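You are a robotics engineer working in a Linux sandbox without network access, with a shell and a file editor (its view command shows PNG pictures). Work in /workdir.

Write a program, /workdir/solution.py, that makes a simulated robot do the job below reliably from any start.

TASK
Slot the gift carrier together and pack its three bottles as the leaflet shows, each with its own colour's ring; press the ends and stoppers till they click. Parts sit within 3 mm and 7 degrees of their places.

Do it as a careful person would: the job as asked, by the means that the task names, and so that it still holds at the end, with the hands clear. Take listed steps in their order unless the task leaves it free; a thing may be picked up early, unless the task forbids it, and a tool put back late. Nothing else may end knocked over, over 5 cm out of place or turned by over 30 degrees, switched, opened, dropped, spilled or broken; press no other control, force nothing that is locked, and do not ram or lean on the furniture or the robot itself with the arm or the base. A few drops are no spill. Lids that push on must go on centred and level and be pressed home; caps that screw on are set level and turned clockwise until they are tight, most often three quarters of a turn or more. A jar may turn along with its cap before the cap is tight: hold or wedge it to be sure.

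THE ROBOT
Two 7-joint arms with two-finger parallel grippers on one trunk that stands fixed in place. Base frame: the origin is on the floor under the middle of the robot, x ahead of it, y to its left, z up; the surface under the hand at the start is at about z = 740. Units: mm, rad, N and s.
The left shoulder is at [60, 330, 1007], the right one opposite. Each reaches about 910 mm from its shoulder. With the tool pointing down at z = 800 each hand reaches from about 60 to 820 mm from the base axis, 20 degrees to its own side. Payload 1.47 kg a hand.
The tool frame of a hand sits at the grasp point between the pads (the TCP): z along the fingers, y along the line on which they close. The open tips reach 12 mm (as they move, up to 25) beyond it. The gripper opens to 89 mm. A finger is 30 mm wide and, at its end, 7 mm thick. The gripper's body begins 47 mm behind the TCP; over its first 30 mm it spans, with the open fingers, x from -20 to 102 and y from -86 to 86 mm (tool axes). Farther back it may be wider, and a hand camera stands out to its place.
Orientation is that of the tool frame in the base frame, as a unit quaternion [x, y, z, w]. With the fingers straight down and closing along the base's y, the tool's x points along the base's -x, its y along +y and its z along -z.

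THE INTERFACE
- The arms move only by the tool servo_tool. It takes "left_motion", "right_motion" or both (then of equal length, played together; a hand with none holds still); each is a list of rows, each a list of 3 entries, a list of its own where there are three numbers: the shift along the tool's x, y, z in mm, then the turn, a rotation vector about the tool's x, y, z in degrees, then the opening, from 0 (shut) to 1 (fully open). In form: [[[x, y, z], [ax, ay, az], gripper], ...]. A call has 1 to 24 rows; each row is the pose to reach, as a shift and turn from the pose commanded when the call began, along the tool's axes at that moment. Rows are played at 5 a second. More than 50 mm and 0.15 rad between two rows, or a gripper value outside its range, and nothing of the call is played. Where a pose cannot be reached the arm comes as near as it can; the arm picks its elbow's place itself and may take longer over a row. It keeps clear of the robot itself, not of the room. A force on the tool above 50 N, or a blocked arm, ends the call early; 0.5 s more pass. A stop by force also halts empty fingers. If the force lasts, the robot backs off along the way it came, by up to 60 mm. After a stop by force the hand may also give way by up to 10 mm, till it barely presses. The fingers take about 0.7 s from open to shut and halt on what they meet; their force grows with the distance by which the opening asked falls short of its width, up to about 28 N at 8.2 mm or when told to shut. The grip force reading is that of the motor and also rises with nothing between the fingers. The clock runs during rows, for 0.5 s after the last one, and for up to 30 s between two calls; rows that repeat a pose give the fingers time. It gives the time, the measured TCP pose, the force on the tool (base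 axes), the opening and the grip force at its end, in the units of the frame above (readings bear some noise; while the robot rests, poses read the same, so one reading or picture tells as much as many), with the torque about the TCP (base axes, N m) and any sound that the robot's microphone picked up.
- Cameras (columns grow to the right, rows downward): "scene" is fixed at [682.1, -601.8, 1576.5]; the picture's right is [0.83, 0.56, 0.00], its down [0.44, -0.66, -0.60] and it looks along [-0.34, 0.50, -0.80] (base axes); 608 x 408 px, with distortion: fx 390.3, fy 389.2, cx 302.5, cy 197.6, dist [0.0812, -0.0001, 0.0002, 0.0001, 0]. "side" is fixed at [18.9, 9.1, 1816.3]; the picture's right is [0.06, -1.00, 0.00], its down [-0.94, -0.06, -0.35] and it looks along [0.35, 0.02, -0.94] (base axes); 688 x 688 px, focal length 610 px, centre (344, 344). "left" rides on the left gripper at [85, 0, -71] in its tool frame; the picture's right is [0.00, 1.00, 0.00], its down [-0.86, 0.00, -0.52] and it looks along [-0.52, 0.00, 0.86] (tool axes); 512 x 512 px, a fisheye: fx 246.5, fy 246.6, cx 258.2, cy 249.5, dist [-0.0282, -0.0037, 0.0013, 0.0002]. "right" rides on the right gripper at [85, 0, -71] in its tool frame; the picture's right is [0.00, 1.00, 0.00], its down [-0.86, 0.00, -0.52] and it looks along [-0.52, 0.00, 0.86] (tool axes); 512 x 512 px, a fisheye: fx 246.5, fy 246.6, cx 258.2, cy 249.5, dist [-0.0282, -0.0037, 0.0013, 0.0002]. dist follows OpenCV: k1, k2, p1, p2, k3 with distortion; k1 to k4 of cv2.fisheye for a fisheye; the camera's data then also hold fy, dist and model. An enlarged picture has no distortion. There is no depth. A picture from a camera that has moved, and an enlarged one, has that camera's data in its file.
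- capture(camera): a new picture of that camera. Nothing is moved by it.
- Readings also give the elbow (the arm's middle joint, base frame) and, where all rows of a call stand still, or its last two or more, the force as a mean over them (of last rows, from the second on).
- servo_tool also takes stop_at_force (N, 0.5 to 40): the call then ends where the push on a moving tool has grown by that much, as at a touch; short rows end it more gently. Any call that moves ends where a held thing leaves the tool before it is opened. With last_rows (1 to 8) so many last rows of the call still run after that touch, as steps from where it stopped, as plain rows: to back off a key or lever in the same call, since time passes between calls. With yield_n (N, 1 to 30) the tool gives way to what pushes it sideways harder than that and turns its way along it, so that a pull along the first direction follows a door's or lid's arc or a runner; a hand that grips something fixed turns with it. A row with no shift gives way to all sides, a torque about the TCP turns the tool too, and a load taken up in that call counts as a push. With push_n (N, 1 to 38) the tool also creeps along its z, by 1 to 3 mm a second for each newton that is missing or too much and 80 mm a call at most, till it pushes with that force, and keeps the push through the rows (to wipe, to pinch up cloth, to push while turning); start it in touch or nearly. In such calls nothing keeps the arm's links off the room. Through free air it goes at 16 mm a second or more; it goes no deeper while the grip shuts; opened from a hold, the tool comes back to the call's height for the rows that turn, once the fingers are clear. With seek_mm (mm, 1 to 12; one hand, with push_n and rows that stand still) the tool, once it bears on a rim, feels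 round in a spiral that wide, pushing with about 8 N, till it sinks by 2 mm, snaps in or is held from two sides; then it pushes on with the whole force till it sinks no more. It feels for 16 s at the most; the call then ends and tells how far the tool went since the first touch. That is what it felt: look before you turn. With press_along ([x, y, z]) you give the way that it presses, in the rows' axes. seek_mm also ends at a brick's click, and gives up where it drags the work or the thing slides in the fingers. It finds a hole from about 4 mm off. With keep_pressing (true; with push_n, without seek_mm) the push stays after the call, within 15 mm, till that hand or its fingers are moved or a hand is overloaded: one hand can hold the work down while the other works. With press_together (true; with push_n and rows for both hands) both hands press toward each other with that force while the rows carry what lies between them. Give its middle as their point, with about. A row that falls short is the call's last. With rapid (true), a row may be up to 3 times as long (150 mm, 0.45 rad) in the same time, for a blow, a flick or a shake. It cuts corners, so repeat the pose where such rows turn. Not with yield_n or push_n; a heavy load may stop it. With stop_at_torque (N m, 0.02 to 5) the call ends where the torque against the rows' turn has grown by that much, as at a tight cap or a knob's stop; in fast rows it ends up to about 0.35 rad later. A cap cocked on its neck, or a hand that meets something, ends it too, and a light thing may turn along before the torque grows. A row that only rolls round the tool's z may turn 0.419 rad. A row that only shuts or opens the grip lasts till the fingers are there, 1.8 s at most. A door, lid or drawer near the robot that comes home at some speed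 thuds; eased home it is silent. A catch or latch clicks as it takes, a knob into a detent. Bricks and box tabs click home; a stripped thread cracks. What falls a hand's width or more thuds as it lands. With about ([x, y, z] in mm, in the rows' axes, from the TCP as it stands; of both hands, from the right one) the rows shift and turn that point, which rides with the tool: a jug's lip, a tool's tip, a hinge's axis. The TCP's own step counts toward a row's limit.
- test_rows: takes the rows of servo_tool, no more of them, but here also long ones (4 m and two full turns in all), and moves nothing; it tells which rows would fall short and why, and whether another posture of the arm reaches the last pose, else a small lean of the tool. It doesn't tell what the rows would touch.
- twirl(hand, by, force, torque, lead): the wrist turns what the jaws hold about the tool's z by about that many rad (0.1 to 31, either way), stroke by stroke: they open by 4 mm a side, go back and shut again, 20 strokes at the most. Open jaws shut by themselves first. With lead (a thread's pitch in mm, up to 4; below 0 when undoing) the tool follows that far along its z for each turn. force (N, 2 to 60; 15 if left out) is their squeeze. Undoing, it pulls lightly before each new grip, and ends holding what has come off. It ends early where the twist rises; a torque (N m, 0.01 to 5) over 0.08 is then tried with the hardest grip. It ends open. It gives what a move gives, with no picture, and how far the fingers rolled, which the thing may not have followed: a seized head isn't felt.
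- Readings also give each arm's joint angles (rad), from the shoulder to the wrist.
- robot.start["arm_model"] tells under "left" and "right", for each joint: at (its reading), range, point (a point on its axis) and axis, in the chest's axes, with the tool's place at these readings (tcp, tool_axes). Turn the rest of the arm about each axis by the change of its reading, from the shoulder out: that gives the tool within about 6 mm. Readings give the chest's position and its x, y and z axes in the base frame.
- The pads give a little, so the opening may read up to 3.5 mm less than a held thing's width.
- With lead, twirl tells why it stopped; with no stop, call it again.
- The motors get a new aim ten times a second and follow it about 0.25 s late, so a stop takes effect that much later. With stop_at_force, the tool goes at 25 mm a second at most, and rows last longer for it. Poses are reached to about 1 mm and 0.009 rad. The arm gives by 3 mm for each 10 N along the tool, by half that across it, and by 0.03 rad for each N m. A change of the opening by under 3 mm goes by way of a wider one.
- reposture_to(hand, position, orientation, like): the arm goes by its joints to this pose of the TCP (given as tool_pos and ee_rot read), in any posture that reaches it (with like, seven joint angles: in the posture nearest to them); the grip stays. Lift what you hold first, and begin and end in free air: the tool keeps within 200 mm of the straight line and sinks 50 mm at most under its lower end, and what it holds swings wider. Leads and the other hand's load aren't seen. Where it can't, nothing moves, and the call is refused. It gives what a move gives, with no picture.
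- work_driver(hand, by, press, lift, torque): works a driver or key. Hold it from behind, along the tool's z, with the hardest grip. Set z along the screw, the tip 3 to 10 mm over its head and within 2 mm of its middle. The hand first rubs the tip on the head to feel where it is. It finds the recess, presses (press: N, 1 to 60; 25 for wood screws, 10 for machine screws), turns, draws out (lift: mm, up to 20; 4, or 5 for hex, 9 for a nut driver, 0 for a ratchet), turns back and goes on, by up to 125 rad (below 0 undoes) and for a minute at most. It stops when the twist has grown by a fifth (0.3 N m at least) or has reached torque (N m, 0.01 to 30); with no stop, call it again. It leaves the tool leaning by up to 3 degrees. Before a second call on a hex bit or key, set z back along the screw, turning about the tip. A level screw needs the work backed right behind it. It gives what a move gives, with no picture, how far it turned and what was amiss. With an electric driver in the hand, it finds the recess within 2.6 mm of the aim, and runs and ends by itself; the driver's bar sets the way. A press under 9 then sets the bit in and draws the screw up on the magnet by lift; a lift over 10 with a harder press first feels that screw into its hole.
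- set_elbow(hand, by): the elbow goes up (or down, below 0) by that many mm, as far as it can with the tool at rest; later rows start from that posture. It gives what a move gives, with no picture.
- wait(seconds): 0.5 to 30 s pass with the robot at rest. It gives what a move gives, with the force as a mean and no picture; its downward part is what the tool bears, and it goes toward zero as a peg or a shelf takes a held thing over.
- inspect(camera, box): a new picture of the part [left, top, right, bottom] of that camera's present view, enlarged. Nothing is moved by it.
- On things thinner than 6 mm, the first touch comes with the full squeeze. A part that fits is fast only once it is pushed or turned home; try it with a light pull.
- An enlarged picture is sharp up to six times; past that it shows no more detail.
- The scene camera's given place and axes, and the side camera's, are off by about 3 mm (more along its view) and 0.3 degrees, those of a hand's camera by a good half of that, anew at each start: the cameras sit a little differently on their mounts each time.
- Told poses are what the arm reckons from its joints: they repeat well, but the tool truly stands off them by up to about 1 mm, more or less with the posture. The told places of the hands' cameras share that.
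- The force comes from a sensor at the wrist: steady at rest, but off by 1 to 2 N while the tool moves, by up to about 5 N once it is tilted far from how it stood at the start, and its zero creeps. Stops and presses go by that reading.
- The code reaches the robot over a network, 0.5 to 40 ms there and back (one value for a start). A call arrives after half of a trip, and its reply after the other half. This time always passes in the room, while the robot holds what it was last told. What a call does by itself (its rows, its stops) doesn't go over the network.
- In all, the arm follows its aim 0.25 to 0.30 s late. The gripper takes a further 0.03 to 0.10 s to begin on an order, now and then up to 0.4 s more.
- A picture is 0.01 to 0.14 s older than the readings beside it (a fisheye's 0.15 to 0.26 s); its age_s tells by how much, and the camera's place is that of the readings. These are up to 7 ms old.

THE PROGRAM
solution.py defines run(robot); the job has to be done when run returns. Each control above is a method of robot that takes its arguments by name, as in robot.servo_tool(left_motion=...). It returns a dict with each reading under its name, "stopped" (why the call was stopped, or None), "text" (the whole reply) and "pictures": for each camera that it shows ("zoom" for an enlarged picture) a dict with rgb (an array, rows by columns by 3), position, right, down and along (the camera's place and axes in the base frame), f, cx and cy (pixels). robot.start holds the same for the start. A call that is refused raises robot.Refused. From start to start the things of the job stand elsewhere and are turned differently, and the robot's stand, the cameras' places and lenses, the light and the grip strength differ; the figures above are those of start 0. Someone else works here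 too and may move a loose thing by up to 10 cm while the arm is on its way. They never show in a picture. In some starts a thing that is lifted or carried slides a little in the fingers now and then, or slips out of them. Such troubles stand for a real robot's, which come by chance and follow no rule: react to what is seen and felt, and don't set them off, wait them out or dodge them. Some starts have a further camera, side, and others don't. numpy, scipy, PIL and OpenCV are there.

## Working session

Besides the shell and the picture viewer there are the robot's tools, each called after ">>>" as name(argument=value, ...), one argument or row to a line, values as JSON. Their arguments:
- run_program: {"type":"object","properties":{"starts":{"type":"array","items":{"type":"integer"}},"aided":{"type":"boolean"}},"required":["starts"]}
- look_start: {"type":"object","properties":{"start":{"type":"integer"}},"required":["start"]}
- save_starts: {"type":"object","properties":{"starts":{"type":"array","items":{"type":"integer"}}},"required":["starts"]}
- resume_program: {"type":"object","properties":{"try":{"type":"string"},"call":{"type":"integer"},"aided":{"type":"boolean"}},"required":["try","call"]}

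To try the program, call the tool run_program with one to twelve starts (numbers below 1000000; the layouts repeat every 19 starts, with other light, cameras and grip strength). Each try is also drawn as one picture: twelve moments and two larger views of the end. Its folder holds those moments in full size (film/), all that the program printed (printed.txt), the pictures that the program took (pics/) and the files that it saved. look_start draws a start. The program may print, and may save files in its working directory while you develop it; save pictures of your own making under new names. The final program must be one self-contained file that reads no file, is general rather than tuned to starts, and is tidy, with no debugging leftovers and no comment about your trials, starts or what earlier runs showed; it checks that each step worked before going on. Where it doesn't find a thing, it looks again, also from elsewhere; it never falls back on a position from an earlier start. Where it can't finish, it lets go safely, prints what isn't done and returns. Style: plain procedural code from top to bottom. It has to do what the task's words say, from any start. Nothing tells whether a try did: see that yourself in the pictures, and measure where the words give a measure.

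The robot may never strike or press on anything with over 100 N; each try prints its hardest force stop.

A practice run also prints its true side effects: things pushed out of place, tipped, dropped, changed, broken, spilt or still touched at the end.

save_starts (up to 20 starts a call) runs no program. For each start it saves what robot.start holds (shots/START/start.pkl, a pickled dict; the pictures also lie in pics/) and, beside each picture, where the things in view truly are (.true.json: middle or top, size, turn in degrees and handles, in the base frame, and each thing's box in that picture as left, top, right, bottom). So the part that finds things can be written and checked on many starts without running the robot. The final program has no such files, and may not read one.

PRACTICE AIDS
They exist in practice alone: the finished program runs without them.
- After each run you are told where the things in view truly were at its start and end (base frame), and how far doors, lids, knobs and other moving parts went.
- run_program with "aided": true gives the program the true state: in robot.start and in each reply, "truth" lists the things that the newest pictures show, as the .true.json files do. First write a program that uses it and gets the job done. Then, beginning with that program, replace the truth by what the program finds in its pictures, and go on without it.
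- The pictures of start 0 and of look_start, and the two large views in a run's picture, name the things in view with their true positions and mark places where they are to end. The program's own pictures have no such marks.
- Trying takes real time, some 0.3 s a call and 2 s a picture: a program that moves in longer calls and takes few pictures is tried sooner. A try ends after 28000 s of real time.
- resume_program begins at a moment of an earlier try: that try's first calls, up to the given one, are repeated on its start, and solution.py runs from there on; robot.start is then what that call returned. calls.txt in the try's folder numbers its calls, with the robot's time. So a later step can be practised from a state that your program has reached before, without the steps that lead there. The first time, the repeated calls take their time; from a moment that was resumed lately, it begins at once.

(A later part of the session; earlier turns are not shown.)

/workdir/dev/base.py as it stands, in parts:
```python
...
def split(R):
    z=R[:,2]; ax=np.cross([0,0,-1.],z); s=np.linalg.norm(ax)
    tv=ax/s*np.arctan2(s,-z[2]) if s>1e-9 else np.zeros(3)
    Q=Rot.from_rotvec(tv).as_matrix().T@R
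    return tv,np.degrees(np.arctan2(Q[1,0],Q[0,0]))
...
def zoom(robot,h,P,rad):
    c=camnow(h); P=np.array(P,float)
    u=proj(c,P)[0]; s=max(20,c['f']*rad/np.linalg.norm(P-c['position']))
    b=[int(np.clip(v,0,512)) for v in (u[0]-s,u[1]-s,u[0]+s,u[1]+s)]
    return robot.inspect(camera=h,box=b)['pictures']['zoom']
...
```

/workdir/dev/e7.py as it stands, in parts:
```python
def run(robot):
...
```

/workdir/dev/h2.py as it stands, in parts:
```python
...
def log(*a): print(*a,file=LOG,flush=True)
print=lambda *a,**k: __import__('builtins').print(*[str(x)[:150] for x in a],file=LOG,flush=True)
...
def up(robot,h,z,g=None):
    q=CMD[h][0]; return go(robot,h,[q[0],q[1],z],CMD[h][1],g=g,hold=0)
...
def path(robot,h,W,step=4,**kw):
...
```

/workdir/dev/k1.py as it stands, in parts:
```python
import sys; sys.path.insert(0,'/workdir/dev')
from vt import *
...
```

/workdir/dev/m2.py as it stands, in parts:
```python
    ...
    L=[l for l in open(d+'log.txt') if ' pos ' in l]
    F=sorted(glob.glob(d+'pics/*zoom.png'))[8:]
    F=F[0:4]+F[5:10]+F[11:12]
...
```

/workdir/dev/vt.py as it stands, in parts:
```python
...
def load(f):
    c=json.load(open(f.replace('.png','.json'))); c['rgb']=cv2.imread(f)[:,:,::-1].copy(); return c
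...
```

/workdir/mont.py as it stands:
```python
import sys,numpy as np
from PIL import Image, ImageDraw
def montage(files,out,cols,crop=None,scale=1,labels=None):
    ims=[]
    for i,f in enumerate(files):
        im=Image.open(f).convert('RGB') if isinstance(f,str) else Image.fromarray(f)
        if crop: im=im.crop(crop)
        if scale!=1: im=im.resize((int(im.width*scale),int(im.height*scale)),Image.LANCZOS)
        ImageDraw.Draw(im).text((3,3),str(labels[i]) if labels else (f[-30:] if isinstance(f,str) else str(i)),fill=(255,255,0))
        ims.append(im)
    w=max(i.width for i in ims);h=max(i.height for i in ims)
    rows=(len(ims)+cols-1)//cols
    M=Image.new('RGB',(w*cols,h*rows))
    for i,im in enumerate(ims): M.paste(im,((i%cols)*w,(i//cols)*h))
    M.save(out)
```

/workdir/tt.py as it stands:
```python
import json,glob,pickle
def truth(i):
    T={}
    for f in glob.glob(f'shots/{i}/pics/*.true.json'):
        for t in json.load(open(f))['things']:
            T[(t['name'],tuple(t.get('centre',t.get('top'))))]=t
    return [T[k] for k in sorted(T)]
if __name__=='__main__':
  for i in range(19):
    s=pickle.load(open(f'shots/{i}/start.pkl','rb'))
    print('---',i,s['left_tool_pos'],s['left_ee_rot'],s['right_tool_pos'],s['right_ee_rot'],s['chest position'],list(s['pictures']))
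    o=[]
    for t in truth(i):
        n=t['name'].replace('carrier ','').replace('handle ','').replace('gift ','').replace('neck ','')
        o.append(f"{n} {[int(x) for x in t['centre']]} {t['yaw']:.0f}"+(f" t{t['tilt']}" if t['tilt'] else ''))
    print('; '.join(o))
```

```bash
cd /workdir
mkdir -p src && cat > src/a_shapes.py <<'EOF'
"""Slots the gift carrier together and packs it in the leaflet's order.

Poses are 4 x 4 matrices in the base frame; lengths are in mm, angles in degrees.
A thing is a dict with its kind, colour, pose and state. Its frame lies at the middle
of its underside, with x along its length and z up.
"""
import cv2
import numpy as np
from scipy.spatial.transform import Rotation

TABLE = 740.0
TRAY_FLOOR = 746.0
UP = np.array([0.0, 0.0, 1.0])
HANDS = ("left", "right")
SHOULDER = {"left": np.array([60.0, 330.0, 1007.0]), "right": np.array([60.0, -330.0, 1007.0])}
OUTWARD = {"left": 1.0, "right": -1.0}
BOTTLE_ORDER = ("red", "yellow", "blue")


# ---------------------------------------------------------------- poses

def shift(x=0.0, y=0.0, z=0.0):
    pose = np.eye(4)
    pose[:3, 3] = x, y, z
    return pose


def turn(x=0.0, y=0.0, z=0.0):
    pose = np.eye(4)
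    pose[:3, :3] = Rotation.from_rotvec(np.radians([x, y, z])).as_matrix()
    return pose


def twist(six):
    return shift(*six[:3]) @ turn(*six[3:])


def untwist(pose):
    return np.r_[pose[:3, 3], Rotation.from_matrix(pose[:3, :3]).as_rotvec(degrees=True)]


def inverse(pose):
    result = np.eye(4)
    result[:3, :3] = pose[:3, :3].T
    result[:3, 3] = -pose[:3, :3].T @ pose[:3, 3]
    return result


def carry(pose, points):
    return np.asarray(points, float) @ pose[:3, :3].T + pose[:3, 3]


def standing(x, y, z, yaw=0.0):
    return shift(x, y, z) @ turn(z=yaw)


def yaw_of(pose):
    return np.degrees(np.arctan2(pose[1, 0], pose[0, 0]))


def wrap(angle, period=360.0):
    return (angle + period / 2) % period - period / 2


def unit(vectors):
    return vectors / (np.linalg.norm(vectors, axis=-1, keepdims=True) + 1e-12)


def spaced(low, high, gap):
    return np.linspace(low, high, int(np.ceil(abs(high - low) / gap)) + 1)


# ---------------------------------------------------------------- shapes
# An edge sample is a row: point, tangent, the normals of its two faces, and 1 where the
# surface has the thing's own colour. A solid is a row: middle, half sizes, 1 if round.

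def box(x0, x1, y0, y1, z0, z1):
    return [(x0 + x1) / 2, (y0 + y1) / 2, (z0 + z1) / 2, abs(x1 - x0) / 2, abs(y1 - y0) / 2, abs(z1 - z0) / 2, 0]


def post(radius, z0, z1, x=0.0, y=0.0):
    return [x, y, (z0 + z1) / 2, radius, radius, (z1 - z0) / 2, 1]


def line_edge(start, stop, first, second, gap):
    start, stop = np.array(start, float), np.array(stop, float)
    count = max(1, round(np.linalg.norm(stop - start) / gap))
    return [np.r_[start + (stop - start) * (i + 0.5) / count, unit(stop - start), first, second, 1]
            for i in range(count)]


def prism_edges(outlines, low, high, gap):
    """Edges of outlines in the xy plane drawn out along z; holes run clockwise."""
    rows = []
    for outline in outlines:
        corners = np.array(outline, float)
        runs = unit(np.roll(corners, -1, 0) - corners)
        normals = np.c_[runs[:, 1], -runs[:, 0], np.zeros(len(runs))]
        for i, corner in enumerate(corners):
            following = corners[(i + 1) % len(corners)]
            rows += line_edge([*corner, high], [*following, high], UP, normals[i], gap)
            rows += line_edge([*corner, low], [*following, low], -UP, normals[i], gap)
            if normals[i] @ normals[i - 1] < 0.8:
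                rows += line_edge([*corner, low], [*corner, high], normals[i], normals[i - 1], gap)
    return np.array(rows)


def mirrored(half):
    return half + [(-x, y) for x, y in half[::-1]]


def oblong(x, y, half_x, half_y):
    return [(x + half_x, y - half_y), (x + half_x, y + half_y), (x - half_x, y + half_y), (x - half_x, y - half_y)]


def round_hole(x, radius):
    return [(x + radius * np.cos(a), -radius * np.sin(a)) for a in np.arange(12) * np.pi / 6]


def plate(outlines, thickness, blocks):
    """An upright plate: outlines and blocks (x0, x1, z0, z1) are given in its xz plane."""
    edges = prism_edges(outlines, -thickness / 2, thickness / 2, 3.0)
    edges[:, :12] = (edges[:, :12].reshape(-1, 3) @ turn(x=90)[:3, :3].T).reshape(-1, 12)
    solids = [box(x0, x1, -thickness / 2, thickness / 2, z0, z1) for x0, x1, z0, z1 in blocks]
    return {"edges": edges, "solids": np.array(solids), "barrels": []}


def slab(outlines, height, solids, gap=3.0):
    return {"edges": prism_edges(outlines, 0.0, height, gap), "solids": np.array(solids), "barrels": []}


def lathe(profile, solids, gap):
    """A round thing; the profile lists radius, height, and 1 where the next stretch has the own colour."""
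    rows, barrels = [], []
    runs = unit(np.diff(np.array(profile, float)[:, :2], axis=0))
    for i in range(1, len(profile) - 1):
        radius, height, own = profile[i]
        count = max(16, round(2 * np.pi * radius / gap))
        for angle in np.arange(count) * 2 * np.pi / count:
            out = np.array([np.cos(angle), np.sin(angle), 0.0])
            normals = [run[1] * out - run[0] * UP for run in runs[i - 1:i + 1]]
            rows.append(np.r_[radius * out + height * UP, np.cross(UP, out), normals[0], normals[1],
                              own * profile[i - 1][2]])
        if profile[i + 1][0] == radius and profile[i + 1][1] > height:
            barrels += [(radius, z, own) for z in spaced(height, profile[i + 1][1], gap)[1:-1]]
    return {"edges": np.array(rows), "solids": np.array(solids), "barrels": barrels}


def tray(fittings):
    walls = [box(-148, 148, -129, 129, 0, 6), box(143, 148, -129, 129, 0, 47), box(-148, -143, -129, 129, 0, 12),
             box(-148, 148, 124, 129, 0, 12), box(-148, 148, -129, -124, 0, 12)]
    return slab([oblong(0, 0, 148, 129)], 10.0, walls + fittings, 6.0)


SHAPES = {
    "floor": slab([oblong(0, 0, 112, 46), oblong(94.5, 0, 5, 22.5)[::-1], oblong(-94.5, 0, 5, 22.5)[::-1]], 16.0,
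                  [box(-112, 112, -46, 46, 0, 16)]),
    "end": plate([mirrored([(22, 0), (22, 11), (46, 11), (46, 64.5), (42, 68.5), (36.5, 68.5), (34.5, 64.5),
                            (34.5, 43.5), (27.5, 43.5), (27.5, 64.5), (25.5, 68.5), (22, 68.5), (22, 205),
                            (13, 214)]), oblong(0, 193, 8.5, 6.7)[::-1]], 9.0,
                 [(-22, 22, 0, 186.3), (-46, 46, 11, 43.5), (34.5, 46, 11, 67), (-46, -34.5, 11, 67),
                  (-27.5, 27.5, 11, 67), (8.5, 22, 186, 207), (-22, -8.5, 186, 207), (-15, 15, 199.7, 214)]),
    "side": plate([mirrored([(87.5, 0), (89.5, 4), (89.5, 25), (99.5, 25), (99.5, 4), (101.5, 0), (112, 0),
                             (112, 46), (108, 50), (36.85, 50), (34.85, 46), (34.85, 30), (27.65, 30),
                             (27.65, 46), (25.65, 50)])], 6.0,
                  [(-89.5, 89.5, 0, 30), (99.5, 112, 0, 47), (-112, -99.5, 0, 47), (34.85, 109, 25, 50),
                   (-109, -34.85, 25, 50), (-27.65, 27.65, 25, 50)]),
    "divider": plate([mirrored([(25.5, 0), (27.5, 4), (27.5, 20), (34.5, 20), (34.5, 4), (36.5, 0), (44, 0),
                                (44, 48), (40, 52)])], 6.0,
                     [(-27.5, 27.5, 0, 20), (34.5, 44, 0, 20), (-44, -34.5, 0, 20), (-44, 44, 20, 49),
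                      (-41, 41, 20, 52)]),
    "bar": slab([mirrored([(116, -8), (120, -6), (120, 6), (116, 8)]), round_hole(106.6, 3.5),
                 round_hole(-106.6, 3.5)], 12.0, [box(-119, 119, -8, 8, 0, 12)]),
    "bottle": lathe([(0, 0, 0), (27, 2, 0), (27, 13, 1), (27, 65, 0), (27, 71, 1), (27, 94, 0), (12.5, 112, 0),
                     (13, 122, 1), (13, 136, 0), (13, 149.5, 0), (0, 150, 0)],
                    [post(27, 0, 96), post(19, 96, 105), post(13, 96, 150)], 3.0),
    "ring": lathe([(15, 0, 1), (23, 0, 1), (23, 12, 1), (15, 12, 1), (15, 0, 1)], [post(23, 0, 12)], 2.0),
    "stopper": lathe([(0, 0, 0), (8.8, 2, 0), (8.8, 12, 1), (14, 12, 1), (14, 23.5, 1), (11.8, 26, 1), (0, 26, 1)],
                     [post(8.8, 0, 12), post(14, 12, 24.5)], 1.5),
    "peg": lathe([(0, 0, 0), (3, 1, 0), (3, 18, 1), (6.5, 18, 1), (6.5, 32.5, 1), (5, 34, 1), (0, 34, 1)],
                 [post(3, 0, 18), post(6.5, 18, 33)], 1.2),
    "parts tray": tray([post(7.5, 6, 18, x, -102) for x in (55, 105)]
                       + [box(-36, -8, y - 5, y + 5, 6, 26) for y in (-71, 71)]
                       + [box(x - 8, x + 8, -60, 60, 6, 18) for x in (-76, -121)]
                       + [box(49, 109, y - 9, y + 9, 6, 16) for y in (100, 52, 4, -42)]),
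    "bottle tray": tray([post(13, 6, 16, -95, y) for y in (-80, 0, 80)]),
    "leaflet": slab([oblong(148.5, 0, 148.5, 210)], 2.0, [box(0, 297, -210, 210, -1, 2)], 10.0),
}
LEAFLET_LEAN = turn(y=-59)


def finger_reach(width):
    return np.sqrt(55.0 ** 2 - (width / 2 - 9) ** 2) - 30


def hand_solids(width):
    """The gripper and its camera as boxes in the tool frame."""
    tip, pad, knuckle = finger_reach(width), width / 2, 52.5 + 0.4 * width
    solids = [box(-23, 23, -52, 52, -47, -80), box(-29, 29, -52, 52, -80, -110), box(-35, 35, -52, 52, -110, -145),
              box(-56, -30, -17, 17, -82, -120), box(72, 105, -24, 24, -66, -110), box(30, 100, -16, 16, -105, -135)]
    for side in (1, -1):
        solids += [box(-15.5, 15.5, side * pad, side * (pad + 7), tip - 10, tip),
                   box(-15.5, 15.5, side * pad, side * (pad + 14), tip - 39, tip - 10)]
        for part in (0.2, 0.5, 0.8):
            outer = pad + 14 + (knuckle - pad - 14) * (part + 0.2)
            low = tip - 31 + (-9 - tip) * (part - 0.15) / 0.65
            solids.append(box(-18, 18, side * pad, side * outer, -70, low))
    return np.array(solids)


def surface_points(solids, gap):
    points = []
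    for solid in solids:
        grid = np.stack(np.meshgrid(*[spaced(-half, half, gap) for half in solid[3:6]]), -1).reshape(-1, 3)
        grid = grid[(np.abs(grid) > solid[3:6] - 1e-6).any(1)]
        if solid[6]:
            grid[:, :2] = unit(grid[:, :2]) * np.abs(grid[:, :2]).max(1, keepdims=True)
        points.append(grid + solid[:3])
    return np.concatenate(points)


def new_thing(kind, colour, pose):
    return {"kind": kind, "colour": colour, "pose": pose, "state": "loose"}


def name_of(thing):
    return f"{thing['colour']} {thing['kind']}" if thing["kind"] in ("bottle", "ring") else thing["kind"]


def middle_of(thing):
    solids = SHAPES[thing["kind"]]["solids"]
    low, high = (solids[:, :3] - solids[:, 3:6]).min(0), (solids[:, :3] + solids[:, 3:6]).max(0)
    return carry(thing["pose"], (low + high) / 2), np.linalg.norm(high - low) / 2


# ---------------------------------------------------------------- cameras

def project(view, points):
    x, y, z = ((points - view["pose"][:3, 3]) @ view["pose"][:3, :3]).T
    k = view["dist"]
    if view["model"] == "fisheye":
        radius = np.hypot(x, y) + 1e-9
        angle = np.arctan2(radius, z)
        scale = angle * np.polyval([k[3], k[2], k[1], k[0], 1], angle ** 2) / radius
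        scale = np.where(angle < 1.0, scale, 1e3)
    else:
        depth = np.maximum(z, 1e-3)
        square = np.minimum((x * x + y * y) / depth ** 2, 2.0)
        scale = (1 + k[0] * square + k[1] * square ** 2) / depth
    return np.c_[x * scale, y * scale] * view["focal"] + view["centre"]


def in_picture(view, pixels, border=3):
    rows, columns = view["rgb"].shape[:2]
    return ((pixels >= border) & (pixels <= [columns - 1 - border, rows - 1 - border])).all(-1)


def hidden_by(solids, pose, eye, points, grow):
    """Which of the points the solids hide from the eye."""
    back = inverse(pose)
    starts = carry(back, points)
    rays = carry(back, eye) - starts
    rays[np.abs(rays) < 1e-6] = 1e-6
    offsets = starts[:, None] - solids[:, :3]
    halves = np.maximum(solids[:, 3:6] + grow, 0.1)
    near, far = (-halves - offsets) / rays[:, None], (halves - offsets) / rays[:, None]
    enter, leave = np.minimum(near, far).max(2), np.maximum(near, far).min(2)
    if solids[:, 6].any():
        flat = (rays[:, :2] ** 2).sum(1)[:, None]
        closest = -(offsets[..., :2] * rays[:, None, :2]).sum(2) / flat
        square = closest ** 2 - ((offsets[..., :2] ** 2).sum(2) - halves[:, 0] ** 2) / flat
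        span = np.where(solids[:, 6] > 0, np.sign(square) * np.sqrt(np.abs(square)), np.inf)
        enter, leave = np.maximum(enter, closest - span), np.minimum(leave, closest + span)
    return ((enter < leave) & (leave > 0) & (enter < 1)).any(1)


def edge_samples(thing, view, others):
    """The thing's edges that the view shows: points, tangents, and where its outline has it inside."""
    shape, pose, eye = SHAPES[thing["kind"]], thing["pose"], view["pose"][:3, 3]
    edges, local_eye = shape["edges"], carry(inverse(pose), view["pose"][:3, 3])
    sight = unit(local_eye - edges[:, :3])
    facing = np.c_[(sight * edges[:, 6:9]).sum(1), (sight * edges[:, 9:12]).sum(1)]
    inward = np.where(facing.min(1, keepdims=True) < 0.03, -unit(edges[:, 6:9] + edges[:, 9:12]), 0.0)
    rows = np.c_[edges[:, :6], inward, edges[:, 12]][facing.max(1) > 0.03]
    bearing, distance = np.arctan2(local_eye[1], local_eye[0]), np.hypot(*local_eye[:2])
    for radius, height, own in shape["barrels"]:
        if distance > 1.3 * radius:
            for angle in bearing + np.array([1, -1]) * np.arccos(radius / distance):
                out = np.array([np.cos(angle), np.sin(angle), 0.0])
                rows = np.vstack([rows, np.r_[radius * out + height * UP, UP, -out, own]])
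    rows = np.c_[carry(pose, rows[:, :3]), rows[:, 3:6] @ pose[:3, :3].T, rows[:, 6:9] @ pose[:3, :3].T, rows[:, 9]]
    rows = rows[in_picture(view, project(view, rows[:, :3]), 6)]
    rows = rows[np.abs((unit(eye - rows[:, :3]) * rows[:, 3:6]).sum(1)) < 0.97]
    covers = [(SHAPES[other["kind"]]["solids"], other["pose"], 0.6) for other in others if other is not thing]
    if thing["kind"] != "ring":
        covers.append((shape["solids"], pose, -0.8))
    for solids, where, grow in covers + view["covers"]:
        rows = rows[~hidden_by(solids, where, eye, rows[:, :3], grow)]
    return rows
EOF
cat > dev/dv.py <<'EOF'
"""offline helpers"""
import sys,json,glob,re,ast,pickle,time
sys.path.insert(0,'/workdir'); sys.path.insert(0,'/workdir/dev')
for f in sorted(glob.glob('/workdir/src/*.py')): exec(compile(open(f).read(),f,'exec'))
from mont import montage
from tt import truth
MOUNT0=np.eye(4); MOUNT0[:3,:3]=np.array([[0,1,0],[-.8556,0,-.5176],[-.5176,0,.8556]]).T; MOUNT0[:3,3]=85,0,-71.2
def loadv(f,hand=None,w=89):
    c=json.load(open(f.replace('.png','.json'))); rgb=cv2.imread(f)[:,:,::-1].copy()
    P=np.eye(4); P[:3,:3]=Rotation.from_matrix(np.array([c['right'],c['down'],c['along']]).T).as_matrix(); P[:3,3]=c['position']
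    v=dict(rgb=rgb,pose=P,focal=np.array([c['f'],c.get('fy',c['f'])]),centre=np.array([c['cx'],c['cy']]),dist=c.get('dist',[0]*4),model=c.get('model','pinhole'),covers=[],camera=hand,file=f)
    if hand: v['tool']=P@inverse(MOUNT0); v['covers']=[(np.delete(hand_solids(w),[4,5],0),v['tool'],2.0)]
    return v
HT={'floor':16,'end':214,'side':50,'divider':52,'bar':12,'bottle':150,'ring':12,'stopper':26,'peg':34}
def tthings(L):
    out=[]
    for t in L:
        n=t['name'].split(); k=n[-1]
        if k not in HT: continue
        col=n[0] if k in('bottle','ring') else {'end':'light','side':'light','peg':'green'}.get(k,'dark')
        T=standing(*t['centre'],t['yaw']+(90 if k in('end','divider') else 0))@turn(x=90 if t['tilt']==90 else 0)@shift(z=-HT[k]/2)
        out.append(new_thing(k,col,T))
    return out
def rdir(st): return glob.glob(f'/workdir/runs/00[78]_start{st}')[0]
def survey(st,zoom=True):
    d=rdir(st)+'/pics/'
    if zoom: F=sorted(glob.glob(d+'*zoom.png'))[:8]
    else: F=[f for f in sorted(glob.glob(d+'*left.png')+glob.glob(d+'*right.png')) if '000_' not in f][:8]
    return [loadv(f,'left' if i<4 else 'right') for i,f in enumerate(F)]
def overlay(v,things,others=None,s=2):
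    im=cv2.resize(v['rgb'],None,fx=s,fy=s,interpolation=cv2.INTER_CUBIC)
    for t in things:
        r=edge_samples(t,v,others if others is not None else things)
        for u,k in zip(project(v,r[:,:3]),r[:,6:9].any(1)):
            cv2.circle(im,tuple(np.round(((u+.5)*s-.5)*8).astype(int).tolist()),8,(255,0,255) if k else (0,255,255),-1,cv2.LINE_AA,3)
    return im
EOF
cat > dev/c1.py <<'EOF'
from dv import *
import collections
D=collections.defaultdict(list); TB=[]
for st in range(19,38):
    T=tthings(truth(st%19)); 
    ends=[t for t in T if t['kind']=='end']; e=max(ends,key=lambda t:t['pose'][1,3]); yaw=yaw_of(e['pose'])
    tr=new_thing('parts tray','grey',standing(*e['pose'][:2,3],740,yaw)@shift(-79,-100,0)); T.append(tr)
    for v in survey(st):
        rgb=cv2.GaussianBlur(v['rgb'].astype(np.float32),(0,0),1.0); L=np.log(rgb+4)
        u=L[...,2]-L[...,0]; m=(u>0.12)&(u<.8)&(rgb.mean(2)>60)
        if m.mean()<.05: print('few',st,m.mean()); continue
        ref=np.median(L[m],0); TB.append(np.r_[st,np.exp(ref)])
        def add(k,P,t=None):
            P=P[in_picture(v,project(v,P))]
            for o in T:
                if o is not t: P=P[~hidden_by(SHAPES[o['kind']]['solids'],o['pose'],v['pose'][:3,3],P,4 if o is not tr else 0)]
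            for s_,w_,g_ in v['covers']: P=P[~hidden_by(s_,w_,v['pose'][:3,3],P,5)]
            q=np.round(project(v,P)).astype(int); D[k]+=list(L[q[:,1],q[:,0]]-ref)
        R=np.random.rand
        for t in T:
            k=t['kind']; a=R(20)*6.28
            P={'floor':np.c_[R(20)*170-85,R(20)*80-40,np.full(20,16)],'end':np.c_[R(20)*30-15,np.zeros(20),80+R(20)*100],'side':np.c_[R(20)*50+40,np.zeros(20),25+R(20)*20],
               'divider':np.c_[R(20)*60-30,np.zeros(20),25+R(20)*20],'bar':np.c_[R(20)*190-95,R(20)*4-2,np.full(20,12)],'ring':np.c_[19*np.cos(a),19*np.sin(a),np.full(20,12)],
               'peg':np.c_[2*np.cos(a),2*np.sin(a),np.full(20,29)],'parts tray':np.c_[R(20)*260-130,R(20)*230-115,np.full(20,6.5)]}.get(k)
            if k=='bottle':
                d=unit((v['pose'][:3,3]-t['pose'][:3,3])[:2]); 
                if np.hypot(*(v['pose'][:3,3]-t['pose'][:3,3])[:2])<130: continue
                a=np.arctan2(d[1],d[0])+R(20)*2-1; add(t['colour']+' bottle',t['pose'][:3,3]+np.c_[27*np.cos(a),27*np.sin(a),25+R(20)*30],t)
                add('glass',t['pose'][:3,3]+np.c_[20*np.cos(a),20*np.sin(a),np.full(20,104)],t); continue
            add((t['colour']+' ' if k=='ring' else '')+k,carry(t['pose'],P),t)
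        f=[t for t in T if t['kind']=='floor'][0]; add('table',carry(f['pose'],np.c_[R(30)*240-120,(R(30)*25+50)*np.sign(R(30)-.5),np.zeros(30)]))
TB=np.array(TB); print(np.percentile(TB[:,1:],[0,10,50,90,100],axis=0).round(), np.percentile(np.log(TB[:,3]/TB[:,1]),[0,10,50,90,100]).round(2))
for k,x in sorted(D.items()):
    x=np.array(x); F=np.c_[x[:,0]-x[:,1],x[:,2]-x[:,1],x.mean(1)]
    print(f'{k:14s}',len(x),*[np.percentile(F[:,i],[3,25,50,75,97]).round(2) for i in range(3)])
pickle.dump(dict(D),open('v/col.pkl','wb'))
EOF
cd /workdir && python3 dev/c1.py
```

```text
few 32 0.000400543212890625
few 32 0.0008544921875
few 32 0.002735137939453125
few 32 0.002166748046875
few 37 0.040729522705078125
[[107. 120. 129.]
 [123. 141. 155.]
 [140. 159. 178.]
 [163. 185. 206.]
 [185. 205. 226.]] [0.15 0.16 0.22 0.29 0.35]
bar            1146 [0.24 0.41 0.49 0.53 0.58] [-0.5  -0.4  -0.33 -0.25 -0.13] [-0.82 -0.59 -0.47 -0.31  0.  ]
blue bottle    1265 [-0.56 -0.46 -0.4  -0.27  0.1 ] [0.16 0.75 0.82 0.86 0.92] [-1.75 -1.46 -1.34 -1.19 -0.61]
blue ring      1337 [0.02 0.11 0.18 0.22 0.28] [-0.08  0.1   0.28  0.38  0.51] [-0.62 -0.44 -0.34 -0.21 -0.06]
divider        2565 [0.24 0.38 0.5  0.59 0.65] [-0.55 -0.43 -0.31 -0.22 -0.12] [-1.56 -1.21 -0.86 -0.38 -0.01]
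end            1538 [0.3  0.35 0.38 0.42 0.5 ] [-0.66 -0.57 -0.52 -0.48 -0.41] [-0.64 -0.32 -0.2  -0.06  0.16]
floor          1274 [0.24 0.38 0.45 0.5  0.56] [-0.44 -0.35 -0.29 -0.23 -0.13] [-0.69 -0.54 -0.45 -0.33 -0.04]
glass          2670 [-0.35 -0.1  -0.    0.09  0.35] [-1.62 -0.88 -0.75 -0.65 -0.38] [-1.78 -1.52 -1.42 -1.29 -1.06]
parts tray     723 [0.08 0.1  0.12 0.14 0.28] [-0.32 -0.11 -0.09 -0.07 -0.05] [-1.6  -0.76 -0.5  -0.35 -0.15]
peg            2376 [-0.73 -0.66 -0.6  -0.49 -0.29] [-0.83 -0.75 -0.68 -0.55 -0.33] [-0.68 -0.48 -0.36 -0.22  0.01]
red bottle     1013 [0.62 1.62 1.8  1.91 2.06] [-0.68 -0.51 -0.42 -0.32 -0.15] [-1.9  -1.61 -1.42 -1.24 -0.52]
red ring       1040 [0.42 0.66 0.86 0.98 1.19] [-0.55 -0.48 -0.42 -0.35 -0.16] [-0.75 -0.55 -0.43 -0.31 -0.14]
side           1970 [0.13 0.25 0.31 0.35 0.43] [-0.59 -0.5  -0.44 -0.39 -0.28] [-0.57 -0.25  0.01  0.17  0.33]
table          1798 [-0.04 -0.02 -0.01 -0.    0.02] [-0.01  0.    0.01  0.02  0.05] [-0.5  -0.06  0.02  0.1   0.22]
yellow bottle  954 [0.3  0.4  0.43 0.46 0.5 ] [-3.31 -2.95 -2.66 -1.98 -0.75] [-1.44 -1.18 -1.04 -0.85 -0.4 ]
yellow ring    1304 [0.15 0.25 0.29 0.32 0.37] [-1.31 -1.05 -0.9  -0.76 -0.34] [-0.55 -0.15 -0.05  0.02  0.16]
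```

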